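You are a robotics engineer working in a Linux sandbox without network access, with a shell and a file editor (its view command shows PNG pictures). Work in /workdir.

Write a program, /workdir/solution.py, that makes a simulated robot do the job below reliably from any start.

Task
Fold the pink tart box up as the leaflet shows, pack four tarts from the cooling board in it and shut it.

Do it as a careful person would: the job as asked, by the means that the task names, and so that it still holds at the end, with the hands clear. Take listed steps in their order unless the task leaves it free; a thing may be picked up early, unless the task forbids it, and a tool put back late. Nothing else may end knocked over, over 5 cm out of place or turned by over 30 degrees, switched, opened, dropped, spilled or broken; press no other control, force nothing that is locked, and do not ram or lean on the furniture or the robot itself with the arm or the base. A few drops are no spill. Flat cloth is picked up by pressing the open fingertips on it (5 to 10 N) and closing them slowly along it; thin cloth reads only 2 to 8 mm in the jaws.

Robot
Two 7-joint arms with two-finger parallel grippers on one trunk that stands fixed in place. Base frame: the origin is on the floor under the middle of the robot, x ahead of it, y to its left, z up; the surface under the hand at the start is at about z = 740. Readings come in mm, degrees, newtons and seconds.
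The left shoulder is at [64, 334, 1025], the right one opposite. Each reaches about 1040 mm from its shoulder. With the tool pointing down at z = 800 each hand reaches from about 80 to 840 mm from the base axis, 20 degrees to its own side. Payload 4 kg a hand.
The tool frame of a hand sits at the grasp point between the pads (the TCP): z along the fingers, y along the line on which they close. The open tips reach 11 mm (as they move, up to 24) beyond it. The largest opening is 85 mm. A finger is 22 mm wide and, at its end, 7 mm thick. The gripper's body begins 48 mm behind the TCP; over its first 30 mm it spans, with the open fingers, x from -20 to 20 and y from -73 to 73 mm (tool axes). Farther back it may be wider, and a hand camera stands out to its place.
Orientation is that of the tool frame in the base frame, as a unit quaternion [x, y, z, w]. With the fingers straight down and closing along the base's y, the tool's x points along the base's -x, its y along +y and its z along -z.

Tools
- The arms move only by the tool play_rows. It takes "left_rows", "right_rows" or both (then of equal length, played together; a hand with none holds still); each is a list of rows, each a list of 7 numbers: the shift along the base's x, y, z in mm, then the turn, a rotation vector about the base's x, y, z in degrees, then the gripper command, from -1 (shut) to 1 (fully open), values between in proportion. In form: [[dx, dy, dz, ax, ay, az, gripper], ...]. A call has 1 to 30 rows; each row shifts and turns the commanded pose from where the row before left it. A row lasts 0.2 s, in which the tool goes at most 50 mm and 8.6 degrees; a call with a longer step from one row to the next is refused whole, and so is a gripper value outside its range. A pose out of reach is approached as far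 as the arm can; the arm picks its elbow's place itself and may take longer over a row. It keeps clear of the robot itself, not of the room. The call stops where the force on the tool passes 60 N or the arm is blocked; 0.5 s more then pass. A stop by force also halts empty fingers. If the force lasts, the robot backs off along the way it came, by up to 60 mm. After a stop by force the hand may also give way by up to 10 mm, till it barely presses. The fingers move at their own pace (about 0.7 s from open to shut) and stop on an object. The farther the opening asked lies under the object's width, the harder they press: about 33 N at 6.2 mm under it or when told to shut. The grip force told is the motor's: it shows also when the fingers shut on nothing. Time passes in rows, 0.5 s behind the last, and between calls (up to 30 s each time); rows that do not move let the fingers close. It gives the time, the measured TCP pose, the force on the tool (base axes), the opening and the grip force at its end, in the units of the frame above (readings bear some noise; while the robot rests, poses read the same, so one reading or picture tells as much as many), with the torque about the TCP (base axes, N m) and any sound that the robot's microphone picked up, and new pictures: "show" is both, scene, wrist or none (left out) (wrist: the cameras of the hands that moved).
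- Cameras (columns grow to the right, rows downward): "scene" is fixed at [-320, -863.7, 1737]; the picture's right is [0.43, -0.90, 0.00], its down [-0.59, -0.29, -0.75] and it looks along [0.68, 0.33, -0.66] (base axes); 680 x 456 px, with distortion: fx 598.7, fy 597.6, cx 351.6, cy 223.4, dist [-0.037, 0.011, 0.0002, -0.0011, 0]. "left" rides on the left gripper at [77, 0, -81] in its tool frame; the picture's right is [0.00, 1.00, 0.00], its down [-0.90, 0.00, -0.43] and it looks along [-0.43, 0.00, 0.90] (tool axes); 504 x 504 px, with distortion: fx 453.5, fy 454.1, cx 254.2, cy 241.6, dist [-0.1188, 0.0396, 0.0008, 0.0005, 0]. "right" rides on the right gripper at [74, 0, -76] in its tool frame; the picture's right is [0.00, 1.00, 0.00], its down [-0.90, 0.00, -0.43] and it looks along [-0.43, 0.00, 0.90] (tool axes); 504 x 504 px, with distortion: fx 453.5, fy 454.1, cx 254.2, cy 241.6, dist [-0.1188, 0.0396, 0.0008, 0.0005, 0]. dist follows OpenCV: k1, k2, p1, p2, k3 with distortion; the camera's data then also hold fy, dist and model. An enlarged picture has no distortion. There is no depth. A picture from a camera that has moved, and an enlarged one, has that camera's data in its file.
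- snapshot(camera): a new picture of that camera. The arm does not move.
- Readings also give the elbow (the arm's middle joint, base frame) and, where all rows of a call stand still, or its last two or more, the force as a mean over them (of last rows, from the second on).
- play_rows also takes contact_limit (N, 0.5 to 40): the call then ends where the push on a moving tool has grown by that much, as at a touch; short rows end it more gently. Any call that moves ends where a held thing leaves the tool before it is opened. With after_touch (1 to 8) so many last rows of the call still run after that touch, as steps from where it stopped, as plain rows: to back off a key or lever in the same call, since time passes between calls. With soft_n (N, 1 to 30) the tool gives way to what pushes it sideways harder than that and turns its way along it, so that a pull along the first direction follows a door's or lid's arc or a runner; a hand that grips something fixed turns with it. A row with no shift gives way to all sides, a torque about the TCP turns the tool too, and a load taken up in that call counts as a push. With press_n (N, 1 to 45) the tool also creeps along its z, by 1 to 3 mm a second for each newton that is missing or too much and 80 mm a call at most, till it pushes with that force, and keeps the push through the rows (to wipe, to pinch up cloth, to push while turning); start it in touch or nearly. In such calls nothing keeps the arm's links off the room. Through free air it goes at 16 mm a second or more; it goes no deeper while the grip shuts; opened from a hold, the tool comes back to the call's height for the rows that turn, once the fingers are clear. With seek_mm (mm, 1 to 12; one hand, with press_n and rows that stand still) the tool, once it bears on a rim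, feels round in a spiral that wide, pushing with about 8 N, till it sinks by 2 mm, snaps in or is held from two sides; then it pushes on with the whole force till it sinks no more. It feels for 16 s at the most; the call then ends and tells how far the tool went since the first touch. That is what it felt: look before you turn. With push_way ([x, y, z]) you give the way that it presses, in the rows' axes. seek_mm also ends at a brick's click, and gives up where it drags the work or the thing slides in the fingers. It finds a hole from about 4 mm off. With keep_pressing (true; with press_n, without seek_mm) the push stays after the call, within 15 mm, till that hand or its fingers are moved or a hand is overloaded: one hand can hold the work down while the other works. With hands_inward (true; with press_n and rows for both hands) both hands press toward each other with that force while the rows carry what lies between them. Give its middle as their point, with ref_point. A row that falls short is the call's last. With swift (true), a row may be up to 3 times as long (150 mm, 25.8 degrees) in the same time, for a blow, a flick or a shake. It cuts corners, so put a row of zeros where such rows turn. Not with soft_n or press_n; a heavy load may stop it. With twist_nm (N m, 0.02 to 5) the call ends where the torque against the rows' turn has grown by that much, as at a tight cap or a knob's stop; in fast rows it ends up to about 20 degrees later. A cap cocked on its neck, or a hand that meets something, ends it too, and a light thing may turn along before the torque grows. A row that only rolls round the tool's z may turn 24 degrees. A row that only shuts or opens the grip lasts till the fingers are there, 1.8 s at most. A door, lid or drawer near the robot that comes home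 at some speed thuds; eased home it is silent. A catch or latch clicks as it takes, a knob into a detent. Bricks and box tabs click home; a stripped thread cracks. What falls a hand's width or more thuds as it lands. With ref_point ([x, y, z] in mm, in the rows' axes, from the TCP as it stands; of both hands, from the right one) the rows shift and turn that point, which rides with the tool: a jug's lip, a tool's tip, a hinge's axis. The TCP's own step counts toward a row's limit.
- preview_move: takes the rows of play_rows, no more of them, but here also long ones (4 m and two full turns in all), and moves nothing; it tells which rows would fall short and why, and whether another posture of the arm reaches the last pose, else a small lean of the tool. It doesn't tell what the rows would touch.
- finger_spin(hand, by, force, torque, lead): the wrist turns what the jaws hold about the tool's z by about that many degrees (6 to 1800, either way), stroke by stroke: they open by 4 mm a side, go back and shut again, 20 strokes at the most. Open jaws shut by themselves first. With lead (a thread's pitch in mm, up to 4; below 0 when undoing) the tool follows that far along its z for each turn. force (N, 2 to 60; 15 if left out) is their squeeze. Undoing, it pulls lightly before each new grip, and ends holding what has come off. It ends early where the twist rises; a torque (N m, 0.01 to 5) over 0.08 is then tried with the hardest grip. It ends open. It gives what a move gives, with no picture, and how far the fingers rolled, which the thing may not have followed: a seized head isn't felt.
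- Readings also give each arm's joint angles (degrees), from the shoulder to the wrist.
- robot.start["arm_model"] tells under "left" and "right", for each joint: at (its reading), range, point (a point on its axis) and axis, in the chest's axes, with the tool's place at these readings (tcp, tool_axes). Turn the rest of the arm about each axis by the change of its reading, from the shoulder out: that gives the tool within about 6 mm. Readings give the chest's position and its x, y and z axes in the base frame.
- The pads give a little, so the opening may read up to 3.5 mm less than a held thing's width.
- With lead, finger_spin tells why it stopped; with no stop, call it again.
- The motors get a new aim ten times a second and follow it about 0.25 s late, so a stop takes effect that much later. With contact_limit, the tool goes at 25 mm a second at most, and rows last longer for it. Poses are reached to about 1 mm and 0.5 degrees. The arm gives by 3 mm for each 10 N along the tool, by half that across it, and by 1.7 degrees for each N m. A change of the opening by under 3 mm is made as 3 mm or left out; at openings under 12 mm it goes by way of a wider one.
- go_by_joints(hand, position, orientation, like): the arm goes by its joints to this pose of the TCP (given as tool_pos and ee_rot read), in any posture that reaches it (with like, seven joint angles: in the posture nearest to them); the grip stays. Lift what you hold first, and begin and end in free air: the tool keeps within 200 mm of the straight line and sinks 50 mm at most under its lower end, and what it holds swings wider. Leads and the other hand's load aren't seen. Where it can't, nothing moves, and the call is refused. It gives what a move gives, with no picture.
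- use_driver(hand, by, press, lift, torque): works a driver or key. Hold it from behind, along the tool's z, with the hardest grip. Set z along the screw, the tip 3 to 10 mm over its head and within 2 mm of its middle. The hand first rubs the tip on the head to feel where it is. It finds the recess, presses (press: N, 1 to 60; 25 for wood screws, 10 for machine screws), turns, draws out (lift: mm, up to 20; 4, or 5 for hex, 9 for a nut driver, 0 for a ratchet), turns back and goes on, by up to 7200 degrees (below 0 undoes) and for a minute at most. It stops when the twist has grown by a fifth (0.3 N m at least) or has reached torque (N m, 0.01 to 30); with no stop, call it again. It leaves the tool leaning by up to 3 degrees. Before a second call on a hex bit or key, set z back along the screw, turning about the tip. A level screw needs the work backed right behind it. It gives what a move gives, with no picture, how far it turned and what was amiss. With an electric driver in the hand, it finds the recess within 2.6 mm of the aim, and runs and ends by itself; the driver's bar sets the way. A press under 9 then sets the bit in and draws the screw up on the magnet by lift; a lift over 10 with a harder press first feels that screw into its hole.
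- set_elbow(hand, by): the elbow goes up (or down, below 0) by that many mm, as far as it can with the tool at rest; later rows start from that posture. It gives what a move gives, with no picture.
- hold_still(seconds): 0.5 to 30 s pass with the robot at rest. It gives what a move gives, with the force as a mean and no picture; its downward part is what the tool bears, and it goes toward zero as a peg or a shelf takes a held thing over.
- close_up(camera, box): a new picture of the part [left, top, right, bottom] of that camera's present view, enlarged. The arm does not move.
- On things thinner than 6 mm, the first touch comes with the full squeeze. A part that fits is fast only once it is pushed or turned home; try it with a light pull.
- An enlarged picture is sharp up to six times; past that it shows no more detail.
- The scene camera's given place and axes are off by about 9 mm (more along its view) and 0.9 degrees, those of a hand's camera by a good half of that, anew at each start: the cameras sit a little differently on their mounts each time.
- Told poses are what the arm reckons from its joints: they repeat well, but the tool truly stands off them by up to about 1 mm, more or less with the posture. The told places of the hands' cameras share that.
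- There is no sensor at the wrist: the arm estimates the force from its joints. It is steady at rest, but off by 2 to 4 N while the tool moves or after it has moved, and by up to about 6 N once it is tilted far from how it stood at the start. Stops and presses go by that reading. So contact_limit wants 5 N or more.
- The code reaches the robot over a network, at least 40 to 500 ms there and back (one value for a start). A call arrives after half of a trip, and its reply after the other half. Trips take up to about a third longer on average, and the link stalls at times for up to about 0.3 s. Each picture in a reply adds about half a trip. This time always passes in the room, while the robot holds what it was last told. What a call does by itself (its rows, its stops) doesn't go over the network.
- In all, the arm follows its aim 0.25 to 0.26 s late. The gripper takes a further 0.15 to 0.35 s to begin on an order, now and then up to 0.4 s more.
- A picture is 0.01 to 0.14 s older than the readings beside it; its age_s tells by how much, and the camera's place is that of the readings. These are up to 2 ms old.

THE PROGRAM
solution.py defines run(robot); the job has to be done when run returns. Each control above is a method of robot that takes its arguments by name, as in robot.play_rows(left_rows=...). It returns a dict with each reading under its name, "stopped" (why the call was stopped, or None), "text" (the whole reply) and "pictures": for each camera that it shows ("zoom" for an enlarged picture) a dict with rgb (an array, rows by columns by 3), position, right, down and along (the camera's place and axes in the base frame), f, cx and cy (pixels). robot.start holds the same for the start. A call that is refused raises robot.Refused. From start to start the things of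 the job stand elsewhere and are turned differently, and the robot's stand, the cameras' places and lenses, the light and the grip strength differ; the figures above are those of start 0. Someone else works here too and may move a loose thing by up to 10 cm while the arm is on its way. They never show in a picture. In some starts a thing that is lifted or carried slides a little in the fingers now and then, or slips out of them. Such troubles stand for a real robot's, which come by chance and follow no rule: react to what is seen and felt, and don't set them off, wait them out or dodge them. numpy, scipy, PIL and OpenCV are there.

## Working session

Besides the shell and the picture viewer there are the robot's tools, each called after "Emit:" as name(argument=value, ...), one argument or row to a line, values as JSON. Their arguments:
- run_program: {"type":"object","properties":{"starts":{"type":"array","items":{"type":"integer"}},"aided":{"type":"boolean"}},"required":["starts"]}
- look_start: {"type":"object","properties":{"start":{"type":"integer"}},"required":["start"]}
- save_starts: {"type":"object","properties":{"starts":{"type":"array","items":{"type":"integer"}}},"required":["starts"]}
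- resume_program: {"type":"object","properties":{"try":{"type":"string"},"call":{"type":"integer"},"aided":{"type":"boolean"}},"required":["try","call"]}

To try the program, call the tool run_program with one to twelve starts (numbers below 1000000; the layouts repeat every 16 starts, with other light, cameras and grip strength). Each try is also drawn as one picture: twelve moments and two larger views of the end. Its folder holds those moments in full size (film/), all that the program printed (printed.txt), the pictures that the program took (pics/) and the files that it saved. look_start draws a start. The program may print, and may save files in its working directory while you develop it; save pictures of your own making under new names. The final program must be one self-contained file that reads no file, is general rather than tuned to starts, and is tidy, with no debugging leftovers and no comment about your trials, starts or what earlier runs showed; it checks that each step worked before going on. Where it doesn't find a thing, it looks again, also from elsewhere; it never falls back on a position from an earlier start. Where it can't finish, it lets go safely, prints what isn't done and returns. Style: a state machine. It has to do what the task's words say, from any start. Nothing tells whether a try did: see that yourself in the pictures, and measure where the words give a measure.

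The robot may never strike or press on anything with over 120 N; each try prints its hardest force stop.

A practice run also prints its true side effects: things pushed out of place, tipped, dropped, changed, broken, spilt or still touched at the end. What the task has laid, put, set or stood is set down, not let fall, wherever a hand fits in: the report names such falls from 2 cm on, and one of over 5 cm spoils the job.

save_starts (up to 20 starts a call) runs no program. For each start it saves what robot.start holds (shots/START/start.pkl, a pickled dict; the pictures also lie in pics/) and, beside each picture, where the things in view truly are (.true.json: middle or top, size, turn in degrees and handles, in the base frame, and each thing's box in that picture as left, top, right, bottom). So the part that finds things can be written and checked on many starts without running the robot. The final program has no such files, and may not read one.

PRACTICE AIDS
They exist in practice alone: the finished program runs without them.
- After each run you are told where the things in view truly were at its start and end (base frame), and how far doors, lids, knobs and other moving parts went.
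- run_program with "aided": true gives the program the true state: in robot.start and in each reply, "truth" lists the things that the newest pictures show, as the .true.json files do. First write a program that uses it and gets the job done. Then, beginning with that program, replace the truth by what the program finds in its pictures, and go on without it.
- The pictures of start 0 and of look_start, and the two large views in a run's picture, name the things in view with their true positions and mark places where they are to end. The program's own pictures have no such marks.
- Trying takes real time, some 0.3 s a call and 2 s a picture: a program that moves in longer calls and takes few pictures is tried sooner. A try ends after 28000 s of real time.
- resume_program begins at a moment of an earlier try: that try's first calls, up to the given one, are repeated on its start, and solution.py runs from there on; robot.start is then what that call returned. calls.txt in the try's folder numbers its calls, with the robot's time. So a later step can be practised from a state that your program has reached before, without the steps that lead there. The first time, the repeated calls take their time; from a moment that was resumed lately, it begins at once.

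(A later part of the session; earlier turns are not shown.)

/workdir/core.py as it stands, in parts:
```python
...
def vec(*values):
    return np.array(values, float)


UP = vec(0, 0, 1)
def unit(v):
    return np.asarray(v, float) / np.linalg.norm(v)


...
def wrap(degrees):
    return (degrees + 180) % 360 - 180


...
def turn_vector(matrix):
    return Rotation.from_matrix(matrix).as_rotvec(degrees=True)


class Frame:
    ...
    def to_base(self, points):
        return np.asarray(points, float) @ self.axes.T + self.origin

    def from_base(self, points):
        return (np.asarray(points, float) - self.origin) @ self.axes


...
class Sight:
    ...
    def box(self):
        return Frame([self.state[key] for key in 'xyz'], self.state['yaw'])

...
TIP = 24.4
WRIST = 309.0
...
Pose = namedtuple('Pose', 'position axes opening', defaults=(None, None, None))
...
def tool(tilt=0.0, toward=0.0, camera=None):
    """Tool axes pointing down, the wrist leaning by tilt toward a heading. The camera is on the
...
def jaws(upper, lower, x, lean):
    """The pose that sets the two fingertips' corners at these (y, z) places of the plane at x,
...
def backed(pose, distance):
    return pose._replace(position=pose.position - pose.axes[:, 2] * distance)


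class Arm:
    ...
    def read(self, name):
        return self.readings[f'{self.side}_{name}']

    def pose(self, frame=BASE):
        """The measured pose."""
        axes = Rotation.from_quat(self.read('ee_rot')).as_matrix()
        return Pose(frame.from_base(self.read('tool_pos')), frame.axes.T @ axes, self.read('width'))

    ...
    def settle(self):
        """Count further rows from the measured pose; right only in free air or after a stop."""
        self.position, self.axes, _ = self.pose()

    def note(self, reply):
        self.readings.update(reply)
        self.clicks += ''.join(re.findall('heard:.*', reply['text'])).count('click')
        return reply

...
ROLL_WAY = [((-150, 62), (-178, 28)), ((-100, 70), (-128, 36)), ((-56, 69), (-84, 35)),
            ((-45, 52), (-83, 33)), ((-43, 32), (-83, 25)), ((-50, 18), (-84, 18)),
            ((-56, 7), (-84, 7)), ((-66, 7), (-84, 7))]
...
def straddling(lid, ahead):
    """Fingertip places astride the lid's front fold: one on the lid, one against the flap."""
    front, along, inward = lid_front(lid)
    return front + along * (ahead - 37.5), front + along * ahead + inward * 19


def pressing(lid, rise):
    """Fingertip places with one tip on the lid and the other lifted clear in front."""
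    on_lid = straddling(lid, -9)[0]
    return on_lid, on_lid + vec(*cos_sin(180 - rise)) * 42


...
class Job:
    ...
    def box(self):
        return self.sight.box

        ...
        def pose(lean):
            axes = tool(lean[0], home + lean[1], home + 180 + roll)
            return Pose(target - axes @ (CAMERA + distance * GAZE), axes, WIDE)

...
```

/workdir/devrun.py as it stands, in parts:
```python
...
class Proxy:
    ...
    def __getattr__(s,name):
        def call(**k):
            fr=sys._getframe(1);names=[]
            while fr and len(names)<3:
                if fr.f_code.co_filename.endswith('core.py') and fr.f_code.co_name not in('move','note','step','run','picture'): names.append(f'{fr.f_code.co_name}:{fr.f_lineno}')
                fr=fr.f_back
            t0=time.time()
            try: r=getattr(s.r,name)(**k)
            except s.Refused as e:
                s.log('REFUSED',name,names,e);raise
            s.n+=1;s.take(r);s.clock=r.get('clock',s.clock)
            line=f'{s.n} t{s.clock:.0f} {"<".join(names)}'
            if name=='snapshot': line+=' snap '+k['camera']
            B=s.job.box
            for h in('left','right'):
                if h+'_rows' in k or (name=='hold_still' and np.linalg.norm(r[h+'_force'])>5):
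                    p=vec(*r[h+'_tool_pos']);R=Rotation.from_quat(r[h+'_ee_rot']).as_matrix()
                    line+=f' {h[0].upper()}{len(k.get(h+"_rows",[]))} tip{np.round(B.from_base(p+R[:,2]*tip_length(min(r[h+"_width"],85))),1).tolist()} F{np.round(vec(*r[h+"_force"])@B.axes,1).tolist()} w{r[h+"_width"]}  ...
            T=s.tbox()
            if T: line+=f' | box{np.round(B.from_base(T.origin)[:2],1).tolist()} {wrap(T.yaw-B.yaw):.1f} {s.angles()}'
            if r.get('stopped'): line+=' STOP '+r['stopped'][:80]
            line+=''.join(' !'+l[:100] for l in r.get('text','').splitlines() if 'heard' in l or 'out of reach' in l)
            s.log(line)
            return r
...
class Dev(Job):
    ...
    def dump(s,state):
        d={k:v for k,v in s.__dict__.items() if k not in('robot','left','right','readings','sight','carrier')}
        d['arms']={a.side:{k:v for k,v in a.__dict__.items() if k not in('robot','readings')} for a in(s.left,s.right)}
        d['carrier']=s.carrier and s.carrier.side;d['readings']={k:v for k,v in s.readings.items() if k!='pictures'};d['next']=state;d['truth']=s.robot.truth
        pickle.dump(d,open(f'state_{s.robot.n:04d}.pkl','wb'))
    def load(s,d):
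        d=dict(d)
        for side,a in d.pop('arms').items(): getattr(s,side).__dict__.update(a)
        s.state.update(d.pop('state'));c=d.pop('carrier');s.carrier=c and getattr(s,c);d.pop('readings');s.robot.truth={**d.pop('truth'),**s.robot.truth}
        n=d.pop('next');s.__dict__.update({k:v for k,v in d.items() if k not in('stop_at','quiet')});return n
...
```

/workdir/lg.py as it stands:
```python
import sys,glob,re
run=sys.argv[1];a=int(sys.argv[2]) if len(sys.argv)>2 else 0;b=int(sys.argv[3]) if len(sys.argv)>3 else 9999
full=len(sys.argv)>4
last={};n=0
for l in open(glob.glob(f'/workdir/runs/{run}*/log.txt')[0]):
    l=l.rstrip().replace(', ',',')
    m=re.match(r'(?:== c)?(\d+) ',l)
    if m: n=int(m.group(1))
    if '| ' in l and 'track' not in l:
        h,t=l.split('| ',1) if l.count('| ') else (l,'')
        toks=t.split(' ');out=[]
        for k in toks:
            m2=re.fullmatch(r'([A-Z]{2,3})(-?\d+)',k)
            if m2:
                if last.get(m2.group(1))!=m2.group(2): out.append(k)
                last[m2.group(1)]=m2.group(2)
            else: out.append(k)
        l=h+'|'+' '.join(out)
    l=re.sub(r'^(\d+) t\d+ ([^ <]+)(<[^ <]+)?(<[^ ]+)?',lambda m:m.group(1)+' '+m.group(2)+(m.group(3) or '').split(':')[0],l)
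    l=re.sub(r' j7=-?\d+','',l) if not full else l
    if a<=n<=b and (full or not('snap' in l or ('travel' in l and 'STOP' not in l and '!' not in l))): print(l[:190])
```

```bash
cd /workdir && python lg.py 049_start2 0 70 full | cut -c1-170; python lg.py 049_start7 0 60 | cut -c1-150
```

```text
== c0 t0 find_box err[645.0,78.0,0.0] -175.0   |
1 travel:713<find_box L20 tip[303.4,148.2,299.1] F[-0.2,-2.1,-1.8] w85.2 j7=-11 |box[645.0,78.0] -175.0
2 find_box:1248 snap scene |box[645.0,78.0] -175.0
== c2 t5 survey err[-2.0,-13.9,0.0] 1.0   |
3 travel:713<picture_of R21 tip[52.3,81.4,355.9] F[3.2,2.4,-0.4] w85.2 j7=2 |box[-2.0,-13.9] 1.0
4 picture_of:957<survey snap right |box[-2.0,-13.9] 1.0
5 travel:713<survey R8 tip[20.3,54.8,51.7] F[1.0,2.7,-3.6] w0.0 j7=-26 |box[-2.0,6.1] 1.0
6 survey:1263 R30 tip[19.7,55.4,2.9] F[2.7,2.5,0.3] w0.0 j7=-24 |box[-3.0,6.2] 1.0  STOP stopped in row 19 (right hand): the force on the tool changed by as much as was
7 probe:1029<survey R1 tip[20.1,55.2,11.2] F[2.2,3.0,-0.6] w0.0 j7=-24 |box[-3.0,6.2] 1.0
8 probe:1031<survey R3 tip[19.4,54.9,2.9] F[1.5,4.0,4.9] w0.0 j7=-24 |box[-3.0,6.2] 1.0
9 rise:725<survey R3 tip[19.7,54.8,92.7] F[2.2,2.6,-2.2] w0.0 j7=-25 |box[-3.0,6.2] 1.0
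10 travel:713<picture_of R16 tip[21.3,31.3,195.1] F[2.7,4.9,-2.0] w85.2 j7=85 |box[-3.0,6.2] 1.0
11 picture_of:957<survey snap right |box[-3.0,6.2] 1.0
12 travel:713<picture_of R10 tip[80.7,-133.1,332.3] F[2.0,3.7,0.0] w85.2 j7=-0 |box[-3.0,6.2] 1.0
13 picture_of:957<survey snap right |box[-3.0,6.2] 1.0
14 travel:713<picture_of R10 tip[65.2,265.4,336.8] F[-1.0,0.2,-0.2] w85.2 j7=4 |box[-3.0,6.2] 1.0
15 picture_of:957<survey snap right |box[-3.0,6.2] 1.0
16 travel:713<picture_of R10 tip[36.3,110.3,194.3] F[0.7,2.3,-3.1] w85.2 j7=-84 |box[-3.0,6.2] 1.0
17 picture_of:957<survey snap right |box[-3.0,6.2] 1.0
== c17 t33 place_box err[0.7,-0.7,0.1] -0.1  edge 134,157 |
18 travel:713<picture_of R12 tip[22.9,66.3,287.4] F[1.0,2.7,-0.5] w85.2 j7=1 |box[0.7,-0.7] -0.1
19 picture_of:957<place_box snap right |box[0.7,-0.7] -0.1
   track True 0.80 0.1s err[0.9,-0.6,0.1] -0.1  | est
20 travel:713<place_box R7 tip[-141.4,55.5,75.2] F[-0.4,3.2,-1.9] w0.0 j7=-31 |box[0.9,-0.6] -0.1
21 probe:1029<touch_table R2 tip[-141.9,54.2,16.2] F[1.7,2.0,-0.6] w0.0 j7=-33 |box[0.9,-0.6] -0.1
22 probe:1031<touch_table R3 tip[-142.0,54.1,6.7] F[2.7,2.5,3.5] w0.0 j7=-33 |box[0.9,-0.6] -0.1
23 place_box:1288 R1 tip[-141.2,54.1,6.7] F[-0.3,1.8,1.9] w0.0 j7=-33 |box[0.9,-0.6] -0.1
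24 place_box:1289 R15 tip[-32.2,55.3,6.8] F[-1.2,2.5,-1.0] w0.0 j7=-38 |box[99.3,-0.4] -0.1
25 place_box:1290 R3 tip[-42.6,55.2,76.5] F[-1.4,3.4,-0.4] w0.0 j7=-36 |box[99.3,-0.4] -0.1
26 travel:713<picture_of R7 tip[22.7,67.4,286.3] F[0.8,3.9,0.0] w84.9 j7=1 |box[3.3,-0.4] -0.1
27 picture_of:957<place_box snap right |box[3.3,-0.4] -0.1
   track True 0.81 0.1s err[1.4,0.3,0.1] 0.0  | est
28 travel:713<place_box R8 tip[-131.8,174.2,71.7] F[2.5,2.1,-2.8] w0.0 j7=14 |box[1.4,0.3] 0.0
29 probe:1029<touch_table R2 tip[-131.1,173.2,12.1] F[2.9,2.1,0.6] w0.0 j7=15 |box[1.4,0.3] 0.0
30 probe:1031<touch_table R3 tip[-131.0,173.5,3.1] F[4.5,2.7,5.7] w0.0 j7=15 |box[1.4,0.3] 0.0
31 place_box:1288 R1 tip[-130.9,173.5,3.1] F[3.1,2.3,3.3] w0.0 j7=15 |box[1.4,0.3] 0.0
32 place_box:1289 R6 tip[-95.2,189.6,3.0] F[0.3,2.2,-0.1] w0.0 j7=16 |box[10.3,-0.4] -5.0
33 place_box:1290 R3 tip[-104.9,185.8,72.4] F[1.4,2.0,-0.8] w0.0 j7=15 |box[10.3,-0.4] -5.0
34 travel:713<picture_of R8 tip[21.9,70.1,287.3] F[2.4,4.0,-0.6] w85.2 j7=0 |box[4.2,-2.0] 0.5
35 picture_of:957<place_box snap right |box[4.2,-2.0] 0.5
   track True 0.81 0.2s err[1.0,-0.2,0.1] -0.3  | est
== c35 t64 calibrate err[1.0,-0.2,0.1] -0.3  edge 38,39 |
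36 travel:713<picture_of R12 tip[-16.4,125.7,186.9] F[1.8,2.3,-0.4] w85.2 j7=-70 |box[1.0,-0.2] -0.3
37 picture_of:957<calibrate snap right |box[1.0,-0.2] -0.3
38 travel:713<picture_of R22 tip[9.7,-39.1,186.2] F[1.5,2.8,-0.5] w85.2 j7=71 |box[1.0,-0.2] -0.3
39 picture_of:957<calibrate snap right |box[1.0,-0.2] -0.3
40 travel:713<picture_of R15 tip[-20.9,-4.1,188.5] F[1.4,2.2,-1.3] w85.2 j7=-30 |box[1.0,-0.2] -0.3
41 picture_of:957<calibrate snap right |box[1.0,-0.2] -0.3
42 travel:713<park R5 tip[-40.1,150.6,258.6] F[-0.3,2.8,0.9] w85.2 j7=-22 |box[1.0,-0.2] -0.3
43 travel:713<calibrate L7 tip[124.5,-50.1,193.9] F[0.4,1.3,1.1] w85.2 j7=-128 |box[1.0,-0.2] -0.3
44 calibrate:1301 snap left |box[1.0,-0.2] -0.3
45 travel:713<calibrate L4 tip[124.4,39.5,194.5] F[0.6,0.6,-1.3] w85.2 j7=-120 |box[1.0,-0.2] -0.3
46 calibrate:1301 snap left |box[1.0,-0.2] -0.3
47 travel:713<park L5 tip[182.4,-71.1,141.6] F[0.7,1.6,-0.1] w85.2 j7=-136 |box[1.0,-0.2] -0.3
== c47 t84 fold_right_side err[0.9,-0.1,0.1] -0.5  edge 37,39 |
48 travel:713<look R5 tip[-63.7,20.8,212.9] F[-1.7,2.8,-0.2] w85.2 j7=-32 |box[0.9,-0.1] -0.5
49 look:979<hold snap right |box[0.9,-0.1] -0.5
   track True 0.77 0.2s err[1.1,-0.0,0.1] -0.5  | est
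50 travel:713<hold R4 tip[-25.2,19.6,93.2] F[0.2,2.3,-1.1] w0.0 j7=-33 |box[1.1,-0.0] -0.5
51 press_down:1065<hold R2 tip[-25.3,20.0,4.7] F[1.5,2.3,-0.7] w0.0 j7=-32 |box[1.1,-0.0] -0.5
52 press_down:1069<hold R6 tip[-26.1,19.7,2.3] F[11.4,9.2,28.7] w0.0 j7=-32 |box[1.1,-0.0] -0.5
53 press_down:1071<hold R3 tip[-26.1,19.6,2.3] F[4.8,5.0,26.8] w0.0 j7=-32 |box[0.1,-0.0] -0.5
54 travel:713<look L4 tip[124.6,-19.8,193.9] F[-1.9,-1.2,-2.9] w85.2 j7=-129 |box[0.1,-0.0] -0.5
55 look:979<fold_right_side snap left |box[0.1,-0.0] -0.5
   track True 0.70 1.3s err[0.5,-0.0,0.1] -0.5  | est
56 travel:713<lift_from_below L4 tip[150.0,-11.9,84.7] F[-0.1,-0.7,-0.8] w0.0 j7=-175 |box[0.5,-0.0] -0.5  !left hand out of reach,approached as far as the arm can: row 3
57 travel:713<lift_from_below L2 tip[151.2,-10.7,80.8] F[0.8,1.2,-0.7] w0.0 j7=-176 |box[0.5,-0.0] -0.5  !left hand out of reach,approached as far as the arm can: row 1 (
58 travel:713<lift_from_below L2 tip[154.4,-9.0,74.1] F[-0.2,0.5,-1.8] w0.0 j7=-175 |box[0.5,-0.0] -0.5  !left hand out of reach,approached as far as the arm can: row 1 (
FAILURE fold_right_side the left arm stopped: out of reach
59 withdraw:1579<recover L4 tip[199.1,-4.7,113.2] F[-0.9,1.1,-2.0] w0.0 j7=-162 |box[0.5,-0.0] -0.5
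60 rise:725<withdraw L3 tip[199.4,-4.7,184.4] F[-0.9,1.0,-1.3] w0.0 j7=-137 |box[0.5,-0.0] -0.5
61 travel:713<park L4 tip[175.0,-74.4,131.0] F[-0.3,-0.6,-0.9] w0.0 j7=-134 |box[0.5,-0.0] -0.5
62 withdraw:1579<recover R4 tip[-20.7,23.3,41.9] F[-1.8,2.4,-2.2] w0.0 j7=-33 |box[2.5,0.9] -0.5
63 rise:725<withdraw R4 tip[-20.0,23.2,174.0] F[0.1,3.6,0.6] w0.0 j7=-33 |box[2.5,0.9] -0.5
64 travel:713<park R5 tip[-40.2,149.8,246.1] F[1.2,1.2,-1.5] w0.0 j7=-22 |box[2.5,0.9] -0.5
== c64 t112 fold_right_side err[2.5,0.9,0.1] -0.5  edge 38,40 |
65 travel:713<look R5 tip[-65.1,21.1,214.5] F[1.8,3.0,-1.7] w85.2 j7=-32 |box[2.5,0.9] -0.5
66 look:979<hold snap right |box[2.5,0.9] -0.5
   track True 0.80 0.2s err[1.1,0.2,0.1] -0.5  | est
67 travel:713<hold R4 tip[-24.5,20.3,92.4] F[0.4,2.9,-1.7] w0.0 j7=-33 |box[1.1,0.2] -0.5
68 press_down:1065<hold R2 tip[-25.0,19.8,5.2] F[1.9,2.0,-0.9] w0.0 j7=-33 |box[1.1,0.2] -0.5
69 press_down:1069<hold R6 tip[-26.1,18.9,2.3] F[9.9,9.5,28.5] w0.0 j7=-33 |box[0.1,-0.8] -0.5
70 press_down:1071<hold R3 tip[-26.1,18.9,2.3] F[5.7,6.6,26.1] w0.0 j7=-33 |box[0.1,-0.8] -0.5
== c0 t0 find_box err[636.0,-464.0,0.0] 134.0   |
== c2 t5 survey err[8.4,-3.0,0.0] -2.0   |
6 survey:1263 R30 tip[19.6,54.5,2.8] F[-0.1,1.5,0.7] w0.0 |box[-7.6,0.8] 0.0  STOP stopped in row 19 (right hand): the force on the tool changed by as
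7 probe:1029<survey R1 tip[20.5,55.2,11.0] F[-0.7,2.1,-3.8] w0.0 |box[-7.6,0.8] 0.0
8 probe:1031<survey R3 tip[20.1,54.7,2.5] F[0.2,2.6,5.3] w0.0 |box[-7.6,0.8] 0.0
9 rise:725<survey R3 tip[20.0,54.8,93.8] F[-3.5,-0.7,-2.5] w0.0 |box[-7.6,0.8] 0.0
== c17 t34 place_box err[-0.5,-0.2,0.5] 0.2  edge 229,224 |
   track True 0.80 0.2s err[-0.5,-0.3,0.5] 0.2  | est
21 probe:1029<touch_table R2 tip[-143.9,-67.0,13.0] F[-2.0,0.8,-1.2] w0.0 |box[-0.5,-0.3] 0.2
22 probe:1031<touch_table R3 tip[-143.9,-66.8,3.1] F[-1.6,1.0,2.7] w0.0 |box[-0.5,-0.3] 0.2
23 place_box:1288 R1 tip[-143.8,-66.8,3.1] F[-2.7,0.2,0.3] w0.0 |box[-0.5,-0.3] 0.2
24 place_box:1289 R18 tip[-24.5,-11.4,3.2] F[-3.0,0.8,-1.9] w0.0 |box[110.7,28.9] -3.8
25 place_box:1290 R3 tip[-33.4,-15.1,73.3] F[-2.6,1.6,-0.3] w0.0 |box[110.7,28.9] -3.8
   track True 0.80 1.5s err[-0.6,-0.5,0.5] -0.2  | est
29 probe:1029<touch_table R2 tip[-144.0,-66.3,11.5] F[-1.9,0.3,-0.7] w0.0 |box[-0.6,-0.5] -0.2
30 probe:1031<touch_table R3 tip[-143.6,-66.6,3.1] F[2.7,-0.3,6.7] w0.0 |box[-0.6,-0.5] -0.2
31 place_box:1288 R1 tip[-143.6,-66.6,3.1] F[2.1,-1.1,4.3] w0.0 |box[-0.6,-0.5] -0.2
32 place_box:1289 R14 tip[-54.0,-24.9,2.9] F[-3.8,-0.0,3.3] w0.0 |box[71.7,24.8] 9.8
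33 place_box:1290 R3 tip[-62.7,-29.3,72.6] F[-2.5,0.6,-0.9] w0.0 |box[71.7,24.8] 9.8
   track True 0.80 0.2s err[-0.6,0.1,0.5] -0.5  | est
37 probe:1029<touch_table R2 tip[-131.8,173.8,12.2] F[-0.1,3.7,-1.8] w0.0 |box[-0.6,0.1] -0.5
38 probe:1031<touch_table R3 tip[-132.0,173.7,3.0] F[-2.2,-0.6,4.7] w0.0 |box[-0.6,0.1] -0.5
39 place_box:1288 R1 tip[-131.7,172.7,3.1] F[-2.8,-0.9,0.1] w0.0 |box[-0.6,0.1] -0.5
40 place_box:1289 R6 tip[-98.6,188.5,3.4] F[-2.4,0.6,0.0] w0.0 |box[6.4,-0.6] -4.5
41 place_box:1290 R3 tip[-107.8,184.0,73.6] F[-1.1,1.3,-3.8] w0.0 |box[6.4,-0.6] -4.5
   track True 0.82 0.2s err[-1.0,0.3,0.5] 0.1  | est
45 place_box:1288 R2 tip[52.8,-198.9,0.7] F[-0.9,1.1,0.9] w0.0 |box[-1.0,0.3] 0.1
46 place_box:1289 R6 tip[38.1,-166.7,3.2] F[-0.9,-2.2,0.9] w0.0 |box[-3.6,10.2] -0.9
47 place_box:1290 R3 tip[42.3,-174.6,70.8] F[-1.8,1.1,-1.9] w0.0 |box[-3.7,8.8] -0.9
   track True 0.84 0.2s err[-1.3,-0.1,0.5] -0.3  | est
== c49 t94 calibrate err[-1.3,-0.1,0.5] -0.3  edge 35,36 |
```

```bash
cd /workdir && cat > t6.py <<'E'
from dv import *
def srs(S,pose):
    W=backed(pose,WRIST).position;o=W-S;d=np.linalg.norm(o);u=o/d
    up=unit(UP-u*u[2]);a=(421**2-314**2+d*d)/2/d;E=S+u*a+up*np.sqrt(max(421**2-a*a,0))
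    f=unit(W-E);loc=f@pose.axes
    return d,np.degrees(np.arccos(loc[2])),np.degrees(np.arctan2(loc[1],loc[0])),W
def tp(p,t,h): return backed(Pose(vec(*p),tool(t,h)),TIP)
ops={'park':[Pose(vec(190,-70,150),tool(40,0))],'station':[tp((115,y,185),45,0) for y in(-60,190)],
'side':[tp(p,50,0) for p in((150,-10,80),(116,-10,-24),(33,-10,28))],'hold':[tp((5,45,3),40,15),tp((5,-45,3),40,-25)],
'front':[tp(p,50,0) for p in((113,-130,80),(63,-130,-25),(52,-90,36))],
'roll':[jaws(*ROLL_WAY[k],20,30) for k in(0,1,2,4,7)],
'back':[tp(p,58,5) for p in((118,113,70),(68,110,-27),(62,95,30))],'wing':[tp(p,50,-10) for p in((150,195,80),(105,195,-24),(40,195,20))],
'pinch':[jaws((-60,29),(-96,29),44,55)],'strad':[jaws(*straddling(62,16),35,35),jaws(*pressing(90,8),35,35)]}
for n,ps in ops.items():
    print(f'{n:8}',end='')
    for S in((727,-152),(787,-198),(844,-100),(481,-269)):
        print(' | ',' '.join('%d/%d/%d'%srs(vec(*S,285),p)[:3] for p in ps),end='')
    print()
E
python t6.py; cat tab.py | head -30; python lg.py 049_start9 0 400 full | grep " L[0-9]" | awk '{print $1,$2,$3,$7}' | sed 's/:[0-9]*//' | awk '{printf "%s %s %s; ",$1,$2,$4}' | cut -c1-3500
```

```text
park     |  362/12/148 |  430/11/112 |  467/2/68 |  241/35/152
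station  |  410/10/124 526/31/92 |  477/12/89 599/36/78 |  513/6/34 588/27/68 |  281/36/136 496/52/114
side     |  351/38/171 394/46/177 462/29/165 |  425/30/159 465/35/168 534/21/147 |  447/24/167 490/29/172 564/13/154 |  269/49/179 296/57/-162 325/49/179
hold     |  574/26/102 528/15/-120 |  648/33/80 591/13/-78 |  663/30/65 646/24/-65 |  457/37/141 312/39/179
front    |  359/35/178 420/41/179 425/32/175 |  424/26/171 483/31/174 492/23/164 |  476/19/-174 535/22/-175 537/15/177 |  179/65/-161 234/77/-158 251/59/-168
roll     |  602/57/-60 583/54/-61 571/51/-64 552/14/-17 555/13/23 |  642/55/-49 628/52/-51 620/48/-52 617/23/1 622/24/22 |  730/72/-25 711/64/-31 697/60/-34 668/34/-9 667/32/3 |  332/56/-113 316/57/-114 309/58/-116 343/16/-170 360/18/152
back     |  438/46/160 492/46/165 476/43/161 |  513/40/145 565/39/149 550/37/145 |  505/35/152 563/35/155 552/32/150 |  416/57/161 445/56/171 419/55/167
wing     |  444/30/151 487/33/162 532/23/146 |  519/25/131 561/25/142 607/19/113 |  508/19/144 556/21/154 608/11/119 |  427/45/147 447/45/162 463/40/152
pinch    |  427/40/175 |  495/30/167 |  537/22/176 |  262/66/-167
strad    |  530/15/35 532/17/67 |  598/25/31 603/26/48 |  637/29/9 635/26/26 |  358/22/120 374/28/128
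import pickle,json,numpy as np
for i in range(16):
    s=pickle.load(open(f'shots/{i}/start.pkl','rb'))
    th={}
    tarts=[]
    for c in ['scene','left','right']:
        for t in json.load(open(f'shots/{i}/pics/000_{c}.true.json'))['things']:
            if t['name']=='tart':
                if t['centre'] not in tarts: tarts.append(t['centre'])
            else: th[t['name']]=t
    b=th['pink tart box']
    print(i,b['centre'],b['size'],b['yaw'],'L',s['left_tool_pos'],'R',s['right_tool_pos'],'chest',s['chest position'])
    print('    tarts',tarts, 'cam',s['pictures']['scene']['position'], round(s['pictures']['scene']['f']))
    if i in(3,8,14):
        a=np.radians(b['yaw']);R=np.array([[np.cos(a),np.sin(a)],[-np.sin(a),np.cos(a)]])
        for n,t in th.items():
            f=lambda p:np.round(np.r_[R@(np.array(p[:2])-b['centre'][:2]),p[2]],0)
            print('      ',n,{k:(f(v) if k in('centre','pivot','top') else [f(x) for x in v] if k=='handles' else np.round(R@v[:2],2) if k=='axis' else v) for k,v in t.items() if k not in('name','box','moves')})
1 travel<find_box j7=2; 51 travel<calibrate j7=-41; 53 travel<calibrate j7=-47; 55 travel<park j7=-40; 62 travel<look j7=-41; 64 travel<lift_from_below j7=-43; 65 lift_from_below<fold j7=-44; 66 lift_from_below<fold j7=-44; 67 overfold<lift_from_below j7=-46; 68 overfold<lift_from_below j7=-46; 69 overfold<lift_from_below j7=-46; 70 overfold<lift_from_below j7=-46; 71 overfold<lift_from_below j7=-46; 72 wait<overfold j7=-46; 73 overfold<lift_from_below j7=-44; 74 rise<look j7=-43; 75 travel<look j7=-42; 79 travel<look j7=-45; 81 travel<hold j7=-51; 82 press_down<hold j7=-55; 83 press_down<hold j7=-56; 84 press_down<hold j7=-56; 100 wait<overfold j7=-56; 109 wait<swing_ear j7=-56; 117 wait<swing_ear j7=-56; 122 rise<look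 j7=-50; 123 travel<look j7=-36; 125 travel<hold j7=2; 126 press_down<hold j7=1; 127 press_down<hold j7=1; 128 press_down<hold j7=0; 135 wait<swing_ear j7=0; 143 wait<swing_ear j7=0; 147 rise<park j7=2; 148 travel<park j7=-28; 155 travel<look j7=-28; 157 travel<raise_wall j7=-27; 158 raise_wall<roll_front j7=-26; 159 raise_wall<roll_front j7=-28; 160 raise_wall<roll_front j7=-28; 162 raise_wall<roll_front j7=-28; 163 rise<look j7=-29; 164 travel<look j7=-31; 166 travel<roll_front j7=14; 167 roll_front j7=15; 168 roll_front j7=-5; 169 roll_front j7=-18; 170 roll_front j7=-25; 171 roll_front j7=-26; 172 roll_front j7=-24; 173 roll_front j7=-24; 174 roll_front j7=-22; 175 roll_front j7=-18; 176 roll_front j7=-22; 177 roll_front j7=-24; 178 roll_front j7=-23; 179 travel<roll_front j7=-19; 180 roll_front j7=-20; 181 roll_front j7=-20; 182 rise<roll_front j7=-19; 183 rise<look j7=-18; 184 travel<look j7=-42; 186 travel<park j7=-40; 194 travel<look j7=-48; 196 travel<raise_wall j7=-136; 197 raise_wall<fold_back_wall j7=-143; 198 raise_wall<fold_back_wall j7=-138; 199 raise_wall<fold_back_wall j7=-134; 200 wait<raise_wall j7=-134; 201 raise_wall<fold_back_wall j7=-134; 202 rise<look j7=-130; 203 travel<look j7=-94; 205 travel<fold_lid j7=-70; 206 fold_lid j7=-64; 207 fold_lid j7=-71; 208 press_down<fold_lid j7=-72; 209 press_down<fold_lid j7=-74; 210 press_down<fold_lid j7=-77; 227 wait<overfold j7=-77; 245 wait<overfold j7=-77; 263 wait<overfold j7=-77; 268 rise<park j7=-66; 269 travel<park j7=-100; 276 travel<look j7=-92; 278 travel<lift_from_below j7=-125; 279 lift_from_below<fold j7=-133; 280 lift_from_below<fold j7=-128; 281 overfold<lift_from_below j7=-112; 282 overfold<lift_from_below j7=-112; 283 overfold<lift_from_below j7=-112; 284 overfold<lift_from_below j7=-112; 285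 overfold<lift_from_below j7=-112; 286 wait<overfold j7=-112; 287 overfold<lift_from_below j7=-118; 288 rise<look j7=-112; 289 travel<look j7=-92; 291 travel<park j7=-101; 299 travel<look j7=-94; 301 travel<raise_wall j7=-135; 302 raise_wall<raise_lid j7=-141; 303 raise_wall<raise_lid j7=-136; 304 raise_wall<raise_lid j7=-132; 305 wait<raise_wall j7=-132; 306 raise_wall<raise_lid j7=-132; 307 rise<look j7=-129; 308 travel<look j7=-95; 310 travel<park j7=-99; 
```

```bash
cd /workdir
cat > solution.py <<'E'
import sys;sys.path.insert(0,'/workdir')
from devrun import *
def run(robot):
    d=pickle.load(open('/workdir/runs/049_start2/state_0047.pkl','rb'))
    p=Proxy(robot,47,d['readings']);j=Dev(p);j.load(d);p.job=j
    L=j.left;box=j.box
    def show(t): print(t,np.round(L.read('joint angles')).astype(int).tolist(),np.round(box.from_base(L.read('elbow'))))
    show('park')
    def rows(way):
        out=[];pos,ax=L.position,L.axes
        for w in way:
            P,A=box.to_base(w.position),box.axes@w.axes
            out.append([*map(float,P-pos),*map(float,turn_vector(A@ax.T)),-1.0]);pos,ax=P,A
        return out
    def tp(p,t,h): return backed(Pose(vec(*p),tool(t,h)),TIP)
    for h in(0,20,35):
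        r=robot.preview_move(left_rows=rows([tp(q,50,h) for q in((150,-10,80),(146,-10,-24),(116,-10,-24),(100,-10,50),(33,-10,28))]))
        print(h,{k:v for k,v in r.items() if k!='pictures'})
    q=vec(*L.read('joint angles'))
    for like in (np.r_[q[:4],wrap(q[4]+180),-q[5],wrap(q[6]+180)],[60,20,0,130,0,0,0]):
        try:
            t=L.readings['clock']
            r=L.note(robot.go_by_joints(hand='left',position=L.read('tool_pos'),orientation=L.read('ee_rot'),like=[float(a) for a in like]));show('flip');print(r['clock']-t,r['stopped'],r['text'][:300])
        except robot.Refused as e: print('refused',e)
        L.settle()
        for n,ps in {'side':[tp(p,50,0) for p in((150,-10,80),(146,-10,-24),(116,-10,-24),(100,-10,50),(33,-10,28))],'hold':[tp((5,45,3),40,15),tp((5,-45,3),40,-25)],
        'front':[tp(p,50,25) for p in((113,-130,80),(63,-130,-25),(52,-90,36))],
        'roll':[jaws(*ROLL_WAY[k],20,30) for k in(0,1,2,4,7)],
        'back':[tp(p,58,5) for p in((118,113,70),(68,110,-27),(62,95,30))],'wing':[tp(p,50,-10) for p in((150,195,80),(105,195,-24),(40,195,20))],
        'pinch':[jaws((-60,29),(-96,29),44,55)],'strad':[jaws(*straddling(62,16),35,35),jaws(*pressing(90,8),35,35)]}.items():
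            r=robot.preview_move(left_rows=rows(ps));print('  ',n,r['text'][:260].replace('\n',' / '))
E
```

```text
(no output)
```

Emit:
resume_program(
  try="049_start2",
  call=47,
  aided=true,
)

```text
start 2: the program ran to its end; ended at 106 s after 21 calls; force stops 0; side effects: none; picture: runs/050_start2/film.png
truly, at the start (base frame, mm): pink tart box middle [645.0, 78.0, 741.0], turned -175.0 degrees; tart middle [762.0, 302.0, 759.0], turned 126.0 degrees; pink tart box inside top [646.0, 76.0, 743.0], turned -175.0 degrees; tart middle [679.0, 304.0, 759.0], turned 163.0 degrees; tart middle [596.0, 305.0, 759.0], turned -160.0 degrees; tart middle [845.0, 301.0, 759.0], turned 89.0 degrees; pink tart box right back ear middle [557.0, -33.0, 741.0], turned to 0.0 degrees (shut 90.0, open 0.0); pink tart box right lid wing middle [576.0, -134.0, 741.0], turned to 0.0 degrees (shut 90.0, open 0.0); pink tart box right side middle [548.0, 69.0, 741.0], turned to 0.0 degrees (shut 90.0, open 0.0); pink tart box back wall middle [655.0, -25.0, 741.0], turned to -0.0 degrees (shut 90.0, open 0.0); pink tart box lid middle [663.0, -123.0, 741.0], turned to 0.0 degrees (shut 90.0, open 0.0); pink tart box right front ear middle [539.0, 174.0, 741.0], turned to -0.0 degrees (shut 90.0, open 0.0); pink tart box inner wall middle [632.0, 230.0, 741.0], turned to 0.0 degrees (shut 90.0, open 0.0); pink tart box lid flap middle [672.0, -216.0, 741.0], turned to 0.0 degrees (shut 90.0, open 0.0); pink tart box wall top middle [634.0, 205.0, 741.0], turned to 0.0 degrees (shut 90.0, open 0.0); pink tart box front wall middle [636.0, 180.0, 741.0], turned to -0.0 degrees (shut 90.0, open 0.0)
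truly, at the end (base frame, mm): pink tart box middle [539.0, 69.0, 742.0], turned -180.0 degrees; tart middle [762.0, 302.0, 759.0], turned 126.0 degrees; pink tart box inside top [539.0, 67.0, 743.0], turned -180.0 degrees; tart middle [679.0, 304.0, 759.0], turned 163.0 degrees; tart middle [596.0, 305.0, 759.0], turned -160.0 degrees; tart middle [845.0, 301.0, 759.0], turned 89.0 degrees; pink tart box right front ear middle [441.0, 174.0, 742.0], turned to 0.0 degrees (shut 90.0, open 0.0); pink tart box right side middle [441.0, 68.0, 742.0], turned to 0.0 degrees (shut 90.0, open 0.0); pink tart box front wall middle [539.0, 172.0, 742.0], turned to -0.0 degrees (shut 90.0, open 0.0); pink tart box right back ear middle [442.0, -34.0, 742.0], turned to 0.0 degrees (shut 90.0, open 0.0); pink tart box wall top middle [539.0, 197.0, 742.0], turned to 0.0 degrees (shut 90.0, open 0.0); pink tart box inner wall middle [539.0, 222.0, 742.0], turned to 0.0 degrees (shut 90.0, open 0.0); pink tart box back wall middle [540.0, -34.0, 742.0], turned to 0.0 degrees (shut 90.0, open 0.0); pink tart box lid middle [540.0, -132.0, 742.0], turned to -0.0 degrees (shut 90.0, open 0.0); pink tart box left lid wing middle [629.0, -135.0, 742.0], turned to -0.0 degrees (shut 90.0, open 0.0); pink tart box left back ear middle [638.0, -33.0, 742.0], turned to 0.2 degrees (shut 90.0, open 0.0)
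truly, parts that move: pink tart box right back ear turns from 90 (shut) to 0 (open) degrees: 0 at the start, 0 to 0 on the way, 0 at the end; pink tart box right lid wing turns from 90 (shut) to 0 (open) degrees: 0 at the start, 0 to 0 on the way, 0 at the end; pink tart box right side turns from 90 (shut) to 0 (open) degrees: 0 at the start, 0 to 0 on the way, 0 at the end; pink tart box back wall turns from 90 (shut) to 0 (open) degrees: -0 at the start, -0 to -0 on the way, 0 at the end; pink tart box lid turns from 90 (shut) to 0 (open) degrees: 0 at the start, 0 to 0 on the way, -0 at the end; pink tart box right front ear turns from 90 (shut) to 0 (open) degrees: -0 at the start, -0 to -0 on the way, 0 at the end; pink tart box inner wall turns from 90 (shut) to 0 (open) degrees: 0 at the start, 0 to 0 on the way, 0 at the end; pink tart box lid flap turns from 90 (shut) to 0 (open) degrees: 0 at the start, 0 to 0 on the way, 0 at the end
k tart box back wall', 'centre': [540.0, -34.0, 742.0], 'moves': 'turns', 'axis': [-1.0, 0.0, 0.0], 'pivot': [540.0, -13.0, 742.0], 'now': 0.0, 'shut_open': [90.0, 0.0]}, {'name': 'pink tart box lid', 'centre': [540.0, -132.0, 742.0], 'moves': 'turns', 'axis': [-1.0, 0.0, 0.0], 'pivot': [540.0, -56.0, 742.0], 'now': -0.0, 'shut_open': [90.0, 0.0]}, {'name': 'pink tart box left lid wing', 'centre': [629.0, -135.0, 742.0], 'handles': [[639.0, -144.0, 742.0]], 'moves': 'turns', 'axis': [0.0, -1.0, 0.0], 'pivot': [612.0, -132.0, 742.0], 'now': -0.0, 'shut_open': [90.0, 0.0]}, {'name': 'pink tart box left back ear', 'centre': [638.0, -33.0, 742.0], 'handles': [[629.0, -51.0, 742.0]], 'moves': 'turns', 'axis': [-1.0, 0.0, 0.0], 'pivot': [638.0, -9.0, 742.0], 'now': 0.2, 'shut_open': [90.0, 0.0]}]}
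flip [-86, -24, -141, 137, -116, -26, 47] [507. -90. 667.]
10.200000000000003 None clock: 93.7
left_tool_pos: [350.4, 137.3, 890.3]
left_ee_rot: [0.932, 0.125, 0.338, -0.045]
left_force: [0.1, -0.9, -1.9]
left_torque: [-0.08, -0.08, 0.0]
left_width: 85.2
left_finger_force: 0.0
left_joint angles: [-86.3, -24.2, -140.8, 136.8, -115.7, -25.7, 46.6]
left_elbow: [32.1, 154.9, 1407.0]
r
   side every row is in reach
   hold every row is in reach
   front every row is in reach
   roll left hand would fall short: row 1, 2, 3, 4 (row 1: joint 4 at its end (1 is at the shoulder); short by 184.0 mm and 46.0 degrees; another posture of the arm reaches the last pose)
   back every row is in reach
   wing every row is in reach
   pinch every row is in reach
   strad every row is in reach
flip [120, 39, 76, 139, -5, 13, -64] [606. -26. 607.]
11.5 None clock: 105.2
left_tool_pos: [350.8, 137.2, 890.4]
left_ee_rot: [0.931, 0.126, 0.339, -0.046]
left_force: [0.1, -1.2, -2.8]
left_torque: [0.0, -0.2, -0.04]
left_width: 85.2
left_finger_force: 0.1
left_joint angles: [119.9, 39.2, 76.2, 139.1, -4.9, 12.9, -64.1]
left_elbow: [-66.0, 90.1, 1347.0]
right_
   side every row is in reach
   hold every row is in reach
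   front left hand would fall short: row 1 (row 1: joint 7 at its end (1 is at the shoulder); short by 9.0 mm and 1.0 degrees; another posture of the arm reaches the last pose)
   roll left hand would fall short: row 1, 2, 3, 4 (row 1: joint 4 at its end (1 is at the shoulder); short by 193.0 mm and 48.0 degrees; another posture of the arm reaches the last pose)
   back every row is in reach
   wing every row is in reach
   pinch every row is in reach
   strad every row is in reach
```

```bash
cd /workdir && python lg.py 049_start0 416 470 | cut -c1-170; python lg.py 049_start0 496 560 | cut -c1-150 | grep -v "overfold:1085"
```

```text
   track True 0.87 0.2s err[0.2,0.1,0.7] -0.1  | est
420 press_down:1065<hold L2 tip[-3.1,43.0,12.5] F[-1.4,-1.2,1.0] w0.0 |box[0.2,0.1] -0.1
421 press_down:1069<hold L6 tip[-6.9,44.7,9.1] F[10.5,-4.2,29.0] w0.0 |box[-3.3,0.9] -0.1
422 press_down:1071<hold L3 tip[-7.0,44.8,9.1] F[5.3,-2.6,30.9] w0.0 |box[-4.0,1.6] -0.1
   track True 0.90 0.2s err[-0.5,0.2,0.7] -0.1  | est
426 probe:1029<touch_table R4 tip[-139.9,39.1,9.3] F[-0.3,1.4,1.7] w0.0 |box[-0.5,0.2] -0.1
427 probe:1031<touch_table R3 tip[-139.1,39.9,0.0] F[1.6,1.8,8.6] w0.0 |box[-0.5,0.2] -0.1
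428 lift_by_edge:1142<fold R6 tip[-130.5,39.5,0.6] F[-10.1,-0.4,0.4] w0.0 |box[-0.5,0.2] -0.1
429 lift_by_edge:1144<fold R9 tip[-110.1,40.1,28.6] F[1.1,1.0,-0.1] w0.0 |box[-0.5,0.2] -0.1
430 lift_by_edge:1145<fold R1 tip[-139.1,40.0,30.7] F[0.2,1.0,-0.2] w0.0 |box[-0.5,0.2] -0.1
431 lift_by_edge:1149<fold R3 tip[-139.2,-45.5,6.4] F[1.1,1.2,2.0] w0.0 |box[-0.5,0.2] -0.1
432 lift_by_edge:1150<fold R8 tip[-98.4,-45.7,28.4] F[-0.7,0.4,0.0] w0.0 |box[-0.5,0.2] -0.1
433 overfold:1082<lift_by_edge R11 tip[-53.8,-45.9,16.8] F[0.1,0.3,0.6] w0.0 |box[-0.5,0.2] -0.1
434 overfold:1085<lift_by_edge R3 tip[-55.2,-45.0,18.3] F[0.9,-0.4,0.7] w0.0 |box[-0.5,0.2] -0.1
435 overfold:1085<lift_by_edge R3 tip[-55.1,-45.0,18.1] F[0.9,-0.4,0.7] w0.0 |box[-0.5,0.2] -0.1
436 overfold:1085<lift_by_edge R3 tip[-55.1,-45.0,18.2] F[0.9,-0.4,0.7] w0.0 |box[-0.5,0.2] -0.1
437 overfold:1085<lift_by_edge R3 tip[-55.1,-45.0,18.2] F[0.9,-0.4,0.7] w0.0 |box[-0.5,0.2] -0.1
438 wait:628<overfold L0 tip[-4.0,43.8,9.2] F[4.5,-2.5,30.7] w0.0 |box[-0.5,0.2] -0.1
439 overfold:1088<lift_by_edge R6 tip[-118.6,-45.1,87.6] F[-0.9,1.6,-0.4] w0.0 |box[-0.5,0.2] -0.1
440 rise:725<lift_by_edge R3 tip[-118.8,-45.3,164.9] F[-1.2,-1.0,-0.6] w0.0 |box[-0.5,0.2] -0.1
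   track True 0.92 1.3s err[0.1,0.1,0.7] -0.2 LFE-3/0 | est LS0 LFE-3 LBE2
444 probe:1029<touch_table R4 tip[-139.6,39.5,9.7] F[0.9,1.2,-0.6] w0.0 |box[0.1,0.1] -0.2
445 probe:1031<touch_table R3 tip[-139.1,39.7,0.1] F[2.5,1.7,7.0] w0.0 |box[0.1,0.1] -0.2
446 lift_by_edge:1142<fold R6 tip[-130.5,39.6,0.7] F[-8.0,-0.2,-0.9] w0.0 |box[0.1,0.1] -0.2
447 lift_by_edge:1144<fold R9 tip[-109.8,39.4,29.0] F[0.5,-0.5,0.8] w0.0 |box[0.1,0.1] -0.2
448 lift_by_edge:1145<fold R1 tip[-139.5,39.5,31.2] F[-0.2,0.8,1.0] w0.0 |box[0.1,0.1] -0.2
449 lift_by_edge:1149<fold R3 tip[-139.6,-45.1,6.3] F[-0.9,0.4,2.0] w0.0 |box[0.1,0.1] -0.2
450 lift_by_edge:1150<fold R8 tip[-98.5,-45.0,29.7] F[-0.6,0.9,0.9] w0.0 |box[-0.6,0.8] -0.2
451 overfold:1082<lift_by_edge R11 tip[-54.3,-45.0,17.9] F[1.4,-0.0,0.5] w0.0 |box[-0.6,0.8] -0.2
452 overfold:1085<lift_by_edge R3 tip[-55.3,-45.5,18.5] F[1.2,1.5,-0.1] w0.0 |box[-0.6,0.8] -0.2
453 overfold:1085<lift_by_edge R3 tip[-55.8,-45.0,19.1] F[1.1,0.7,-0.5] w0.0 |box[-0.6,0.8] -0.2
454 overfold:1085<lift_by_edge R3 tip[-55.3,-45.2,18.4] F[1.0,1.3,-0.4] w0.0 |box[-0.6,0.8] -0.2
455 overfold:1085<lift_by_edge R3 tip[-55.3,-45.2,18.5] F[1.0,1.3,-0.4] w0.0 |box[-0.6,0.8] -0.2
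456 wait:628<overfold L0 tip[-3.8,43.9,9.2] F[3.6,-2.2,31.1] w0.0 |box[-0.6,0.8] -0.2
457 overfold:1088<lift_by_edge R6 tip[-118.7,-44.8,88.2] F[0.2,1.0,0.4] w0.0 |box[-0.6,0.8] -0.2
458 rise:725<lift_by_edge R3 tip[-118.2,-45.0,165.0] F[-1.0,0.4,-1.1] w0.0 |box[-0.6,0.8] -0.2
   track True 0.92 1.1s err[-0.5,0.3,0.7] -0.2 LFE-3/0 | est LS0 LFE-3 LBE2
462 probe:1029<touch_table R4 tip[-139.1,39.9,9.0] F[0.9,1.5,1.3] w0.0 |box[-0.5,0.3] -0.2
463 probe:1031<touch_table R3 tip[-138.3,40.5,-0.2] F[3.3,1.6,7.3] w0.0 |box[-0.5,0.3] -0.2
464 lift_by_edge:1142<fold R6 tip[-130.6,39.8,0.1] F[-9.7,1.3,2.1] w0.0 |box[-0.5,0.3] -0.2
465 lift_by_edge:1144<fold R9 tip[-109.5,40.6,27.4] F[-0.1,0.5,1.6] w0.0 |box[-0.5,0.3] -0.2
466 lift_by_edge:1145<fold R1 tip[-138.6,40.6,29.6] F[1.3,2.1,0.7] w0.0 |box[-0.5,0.3] -0.2
467 lift_by_edge:1149<fold R3 tip[-138.7,-44.8,5.0] F[-1.1,1.2,0.7] w0.0 |box[-0.5,0.3] -0.2
468 lift_by_edge:1150<fold R8 tip[-97.6,-44.5,28.4] F[-0.3,1.8,0.5] w0.0 |box[-0.5,0.3] -0.2
469 overfold:1082<lift_by_edge R11 tip[-53.5,-44.6,16.9] F[0.6,-0.6,1.3] w0.0 |box[-0.5,0.3] -0.2
470 overfold:1085<lift_by_edge R3 tip[-54.8,-44.2,18.2] F[1.4,0.1,1.0] w0.0 |box[-0.5,0.3] -0.2
   track True 0.92 1.6s err[-0.1,-0.0,0.7] -0.2 LFE-3/0 | est LS0 LFE-3 LBE2
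FAILURE fold_left_side the left side does not stay folded
498 withdraw:1579<recover L4 tip[44.5,49.0,21.2] F[0.6,2.2,-0.7] w0.0 |box[30.3,1.5] 0.8
499 rise:725<withdraw L5 tip[45.2,48.6,180.9] F[-0.8,0.4,0.1] w0.0 |box[30.3,1.5] 0.8
== c500 t840 fold_left_side err[30.3,1.5,0.7] 0.8 LFE-3/0 edge 42,47 |
   track True 0.80 1.3s err[0.8,0.0,0.7] -0.3  | est
FAILURE fold_left_side the box has left its place at the edge
== c504 t846 place_box err[0.8,0.0,0.7] -0.3  edge 10,20 |
   track True 0.89 0.2s err[0.7,-0.0,0.7] -0.4  | est
508 place_box:1288 R2 tip[102.3,20.4,0.6] F[-0.8,0.2,1.3] w0.0 |box[0.7,-0.0] -0.4
509 place_box:1289 R6 tip[66.1,20.2,0.2] F[-0.9,0.5,0.2] w0.0 |box[-26.8,1.8] -2.4 RS90
510 place_box:1290 R3 tip[76.2,20.7,71.4] F[0.3,-0.6,-0.5] w0.0 |box[-26.8,1.8] -2.4 RS89
   track True 0.88 0.2s err[0.3,-0.1,0.7] -0.0  | est
== c512 t858 fold_left_side err[0.3,-0.1,0.7] -0.0  edge 42,42 |
   track True 0.88 0.2s err[0.4,-0.1,0.7] 0.0  | est
517 press_down:1065<hold L2 tip[-2.6,43.1,12.6] F[0.8,-1.3,0.8] w0.0 |box[0.4,-0.1] 0.0
518 press_down:1069<hold L6 tip[-6.8,44.7,8.7] F[12.9,-5.2,28.5] w0.0 |box[-3.9,1.3] 0.0
519 press_down:1071<hold L3 tip[-6.8,44.7,8.7] F[6.4,-3.7,31.0] w0.0 |box[-3.9,1.3] 0.0
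   track True 0.91 0.1s err[-0.0,-0.2,0.7] -0.0  | est
523 probe:1029<touch_table R4 tip[-139.0,40.2,10.0] F[1.1,1.6,-0.3] w0.0 |box[-0.0,-0.2] -0.0
524 probe:1031<touch_table R3 tip[-139.0,39.8,0.1] F[1.3,2.3,5.6] w0.0 |box[-0.7,0.5] -0.0
525 lift_by_edge:1142<fold R6 tip[-130.5,40.8,1.2] F[-10.3,0.3,0.6] w0.0 |box[-0.7,0.5] -0.0 LS2
526 lift_by_edge:1144<fold R9 tip[-116.5,40.6,32.1] F[-9.1,2.9,5.4] w0.0 |box[-0.7,0.5] -0.0 LS49
527 lift_by_edge:1145<fold R1 tip[-138.2,39.8,31.2] F[0.8,-0.1,-0.3] w0.0 |box[-0.7,0.5] -0.0 LS20
528 lift_by_edge:1149<fold R3 tip[-139.1,-45.1,6.8] F[0.2,0.6,-0.1] w0.0 |box[-0.7,0.5] -0.0
529 lift_by_edge:1150<fold R8 tip[-102.4,-44.9,33.0] F[-5.9,1.9,4.0] w0.0 |box[-0.7,0.5] -0.0 LS71
530 overfold:1082<lift_by_edge R11 tip[-59.9,-44.6,25.8] F[-5.1,2.1,10.9] w0.0 |box[-0.0,1.3] -0.0 LS140 LBE-11 LFE-11
535 wait:628<overfold L0 tip[-3.0,43.5,8.6] F[6.1,-3.3,30.8] w0.0 R0 tip[-53.9,-44.9,17.2] F[-5.2,1.5,5.9] w0.0 |box[0.7,0.5] -0.0 LS156 LBE-65 LFE-65
536 overfold:1088<lift_by_edge R6 tip[-118.0,-45.3,88.6] F[-0.1,-0.5,-0.2] w0.0 |box[0.7,0.5] -0.0 LS92 LBE-33 LFE-33
537 rise:725<lift_by_edge R3 tip[-117.7,-45.5,164.1] F[-0.3,1.0,0.1] w0.0 |box[-0.0,1.3] -0.0
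   track True 0.93 1.1s err[-0.2,0.3,0.7] -0.3  | est LS91 LFE-33 LBE-33
541 swing_ear:1166<fold R3 tip[-126.6,-89.2,53.1] F[0.2,0.5,-1.4] w0.0 |box[-0.2,0.3] -0.3
542 swing_ear:1167<fold R1 tip[-126.8,-88.8,17.7] F[0.1,-0.5,-0.2] w0.0 |box[-0.2,0.3] -0.3
543 swing_ear:1169<fold R19 tip[-37.0,-51.2,17.3] F[0.7,0.4,0.6] w0.0 |box[-0.2,0.3] -0.3 LS90 LFE142
544 wait:628<swing_ear L0 tip[-3.7,42.9,9.1] F[4.9,-2.7,30.2] w0.0 |box[-0.2,0.3] -0.3
545 swing_ear:1172<fold R9 tip[-50.9,-111.6,167.2] F[0.4,2.0,0.9] w0.0 |box[-0.2,0.3] -0.3 LS88 LFE82
   track True 0.97 0.5s err[0.8,-0.1,0.7] -0.3  | est LFE83
549 swing_ear:1166<fold R3 tip[124.4,-94.7,52.6] F[0.6,0.4,0.3] w0.0 |box[0.1,-0.8] -0.3
550 swing_ear:1167<fold R1 tip[124.8,-94.1,17.7] F[-0.1,1.3,1.0] w0.0 |box[0.1,-0.8] -0.3
551 swing_ear:1169<fold R19 tip[37.0,-51.0,17.0] F[-0.5,0.4,0.2] w0.0 |box[0.1,-0.8] -0.3 RS88 RFE142
552 wait:628<swing_ear L0 tip[-3.1,42.7,9.1] F[4.8,-2.3,30.9] w0.0 |box[0.1,-0.8] -0.3
553 swing_ear:1172<fold R9 tip[51.4,-112.4,167.7] F[-0.1,0.6,0.7] w0.0 |box[-0.6,-0.0] -0.3 RS87 RFE82
   track True 0.94 0.7s err[-0.5,0.1,0.7] -0.4  | est RFE83
== c555 t944 fold_back_ears err[-0.5,0.1,0.7] -0.4  edge 46,48 |
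557 rise:725<look L4 tip[6.4,39.8,80.1] F[0.6,0.1,-2.6] w0.0 |box[5.8,-2.0] 0.6
   track True 0.97 0.2s err[-0.6,0.2,0.7] 0.4  | est
```

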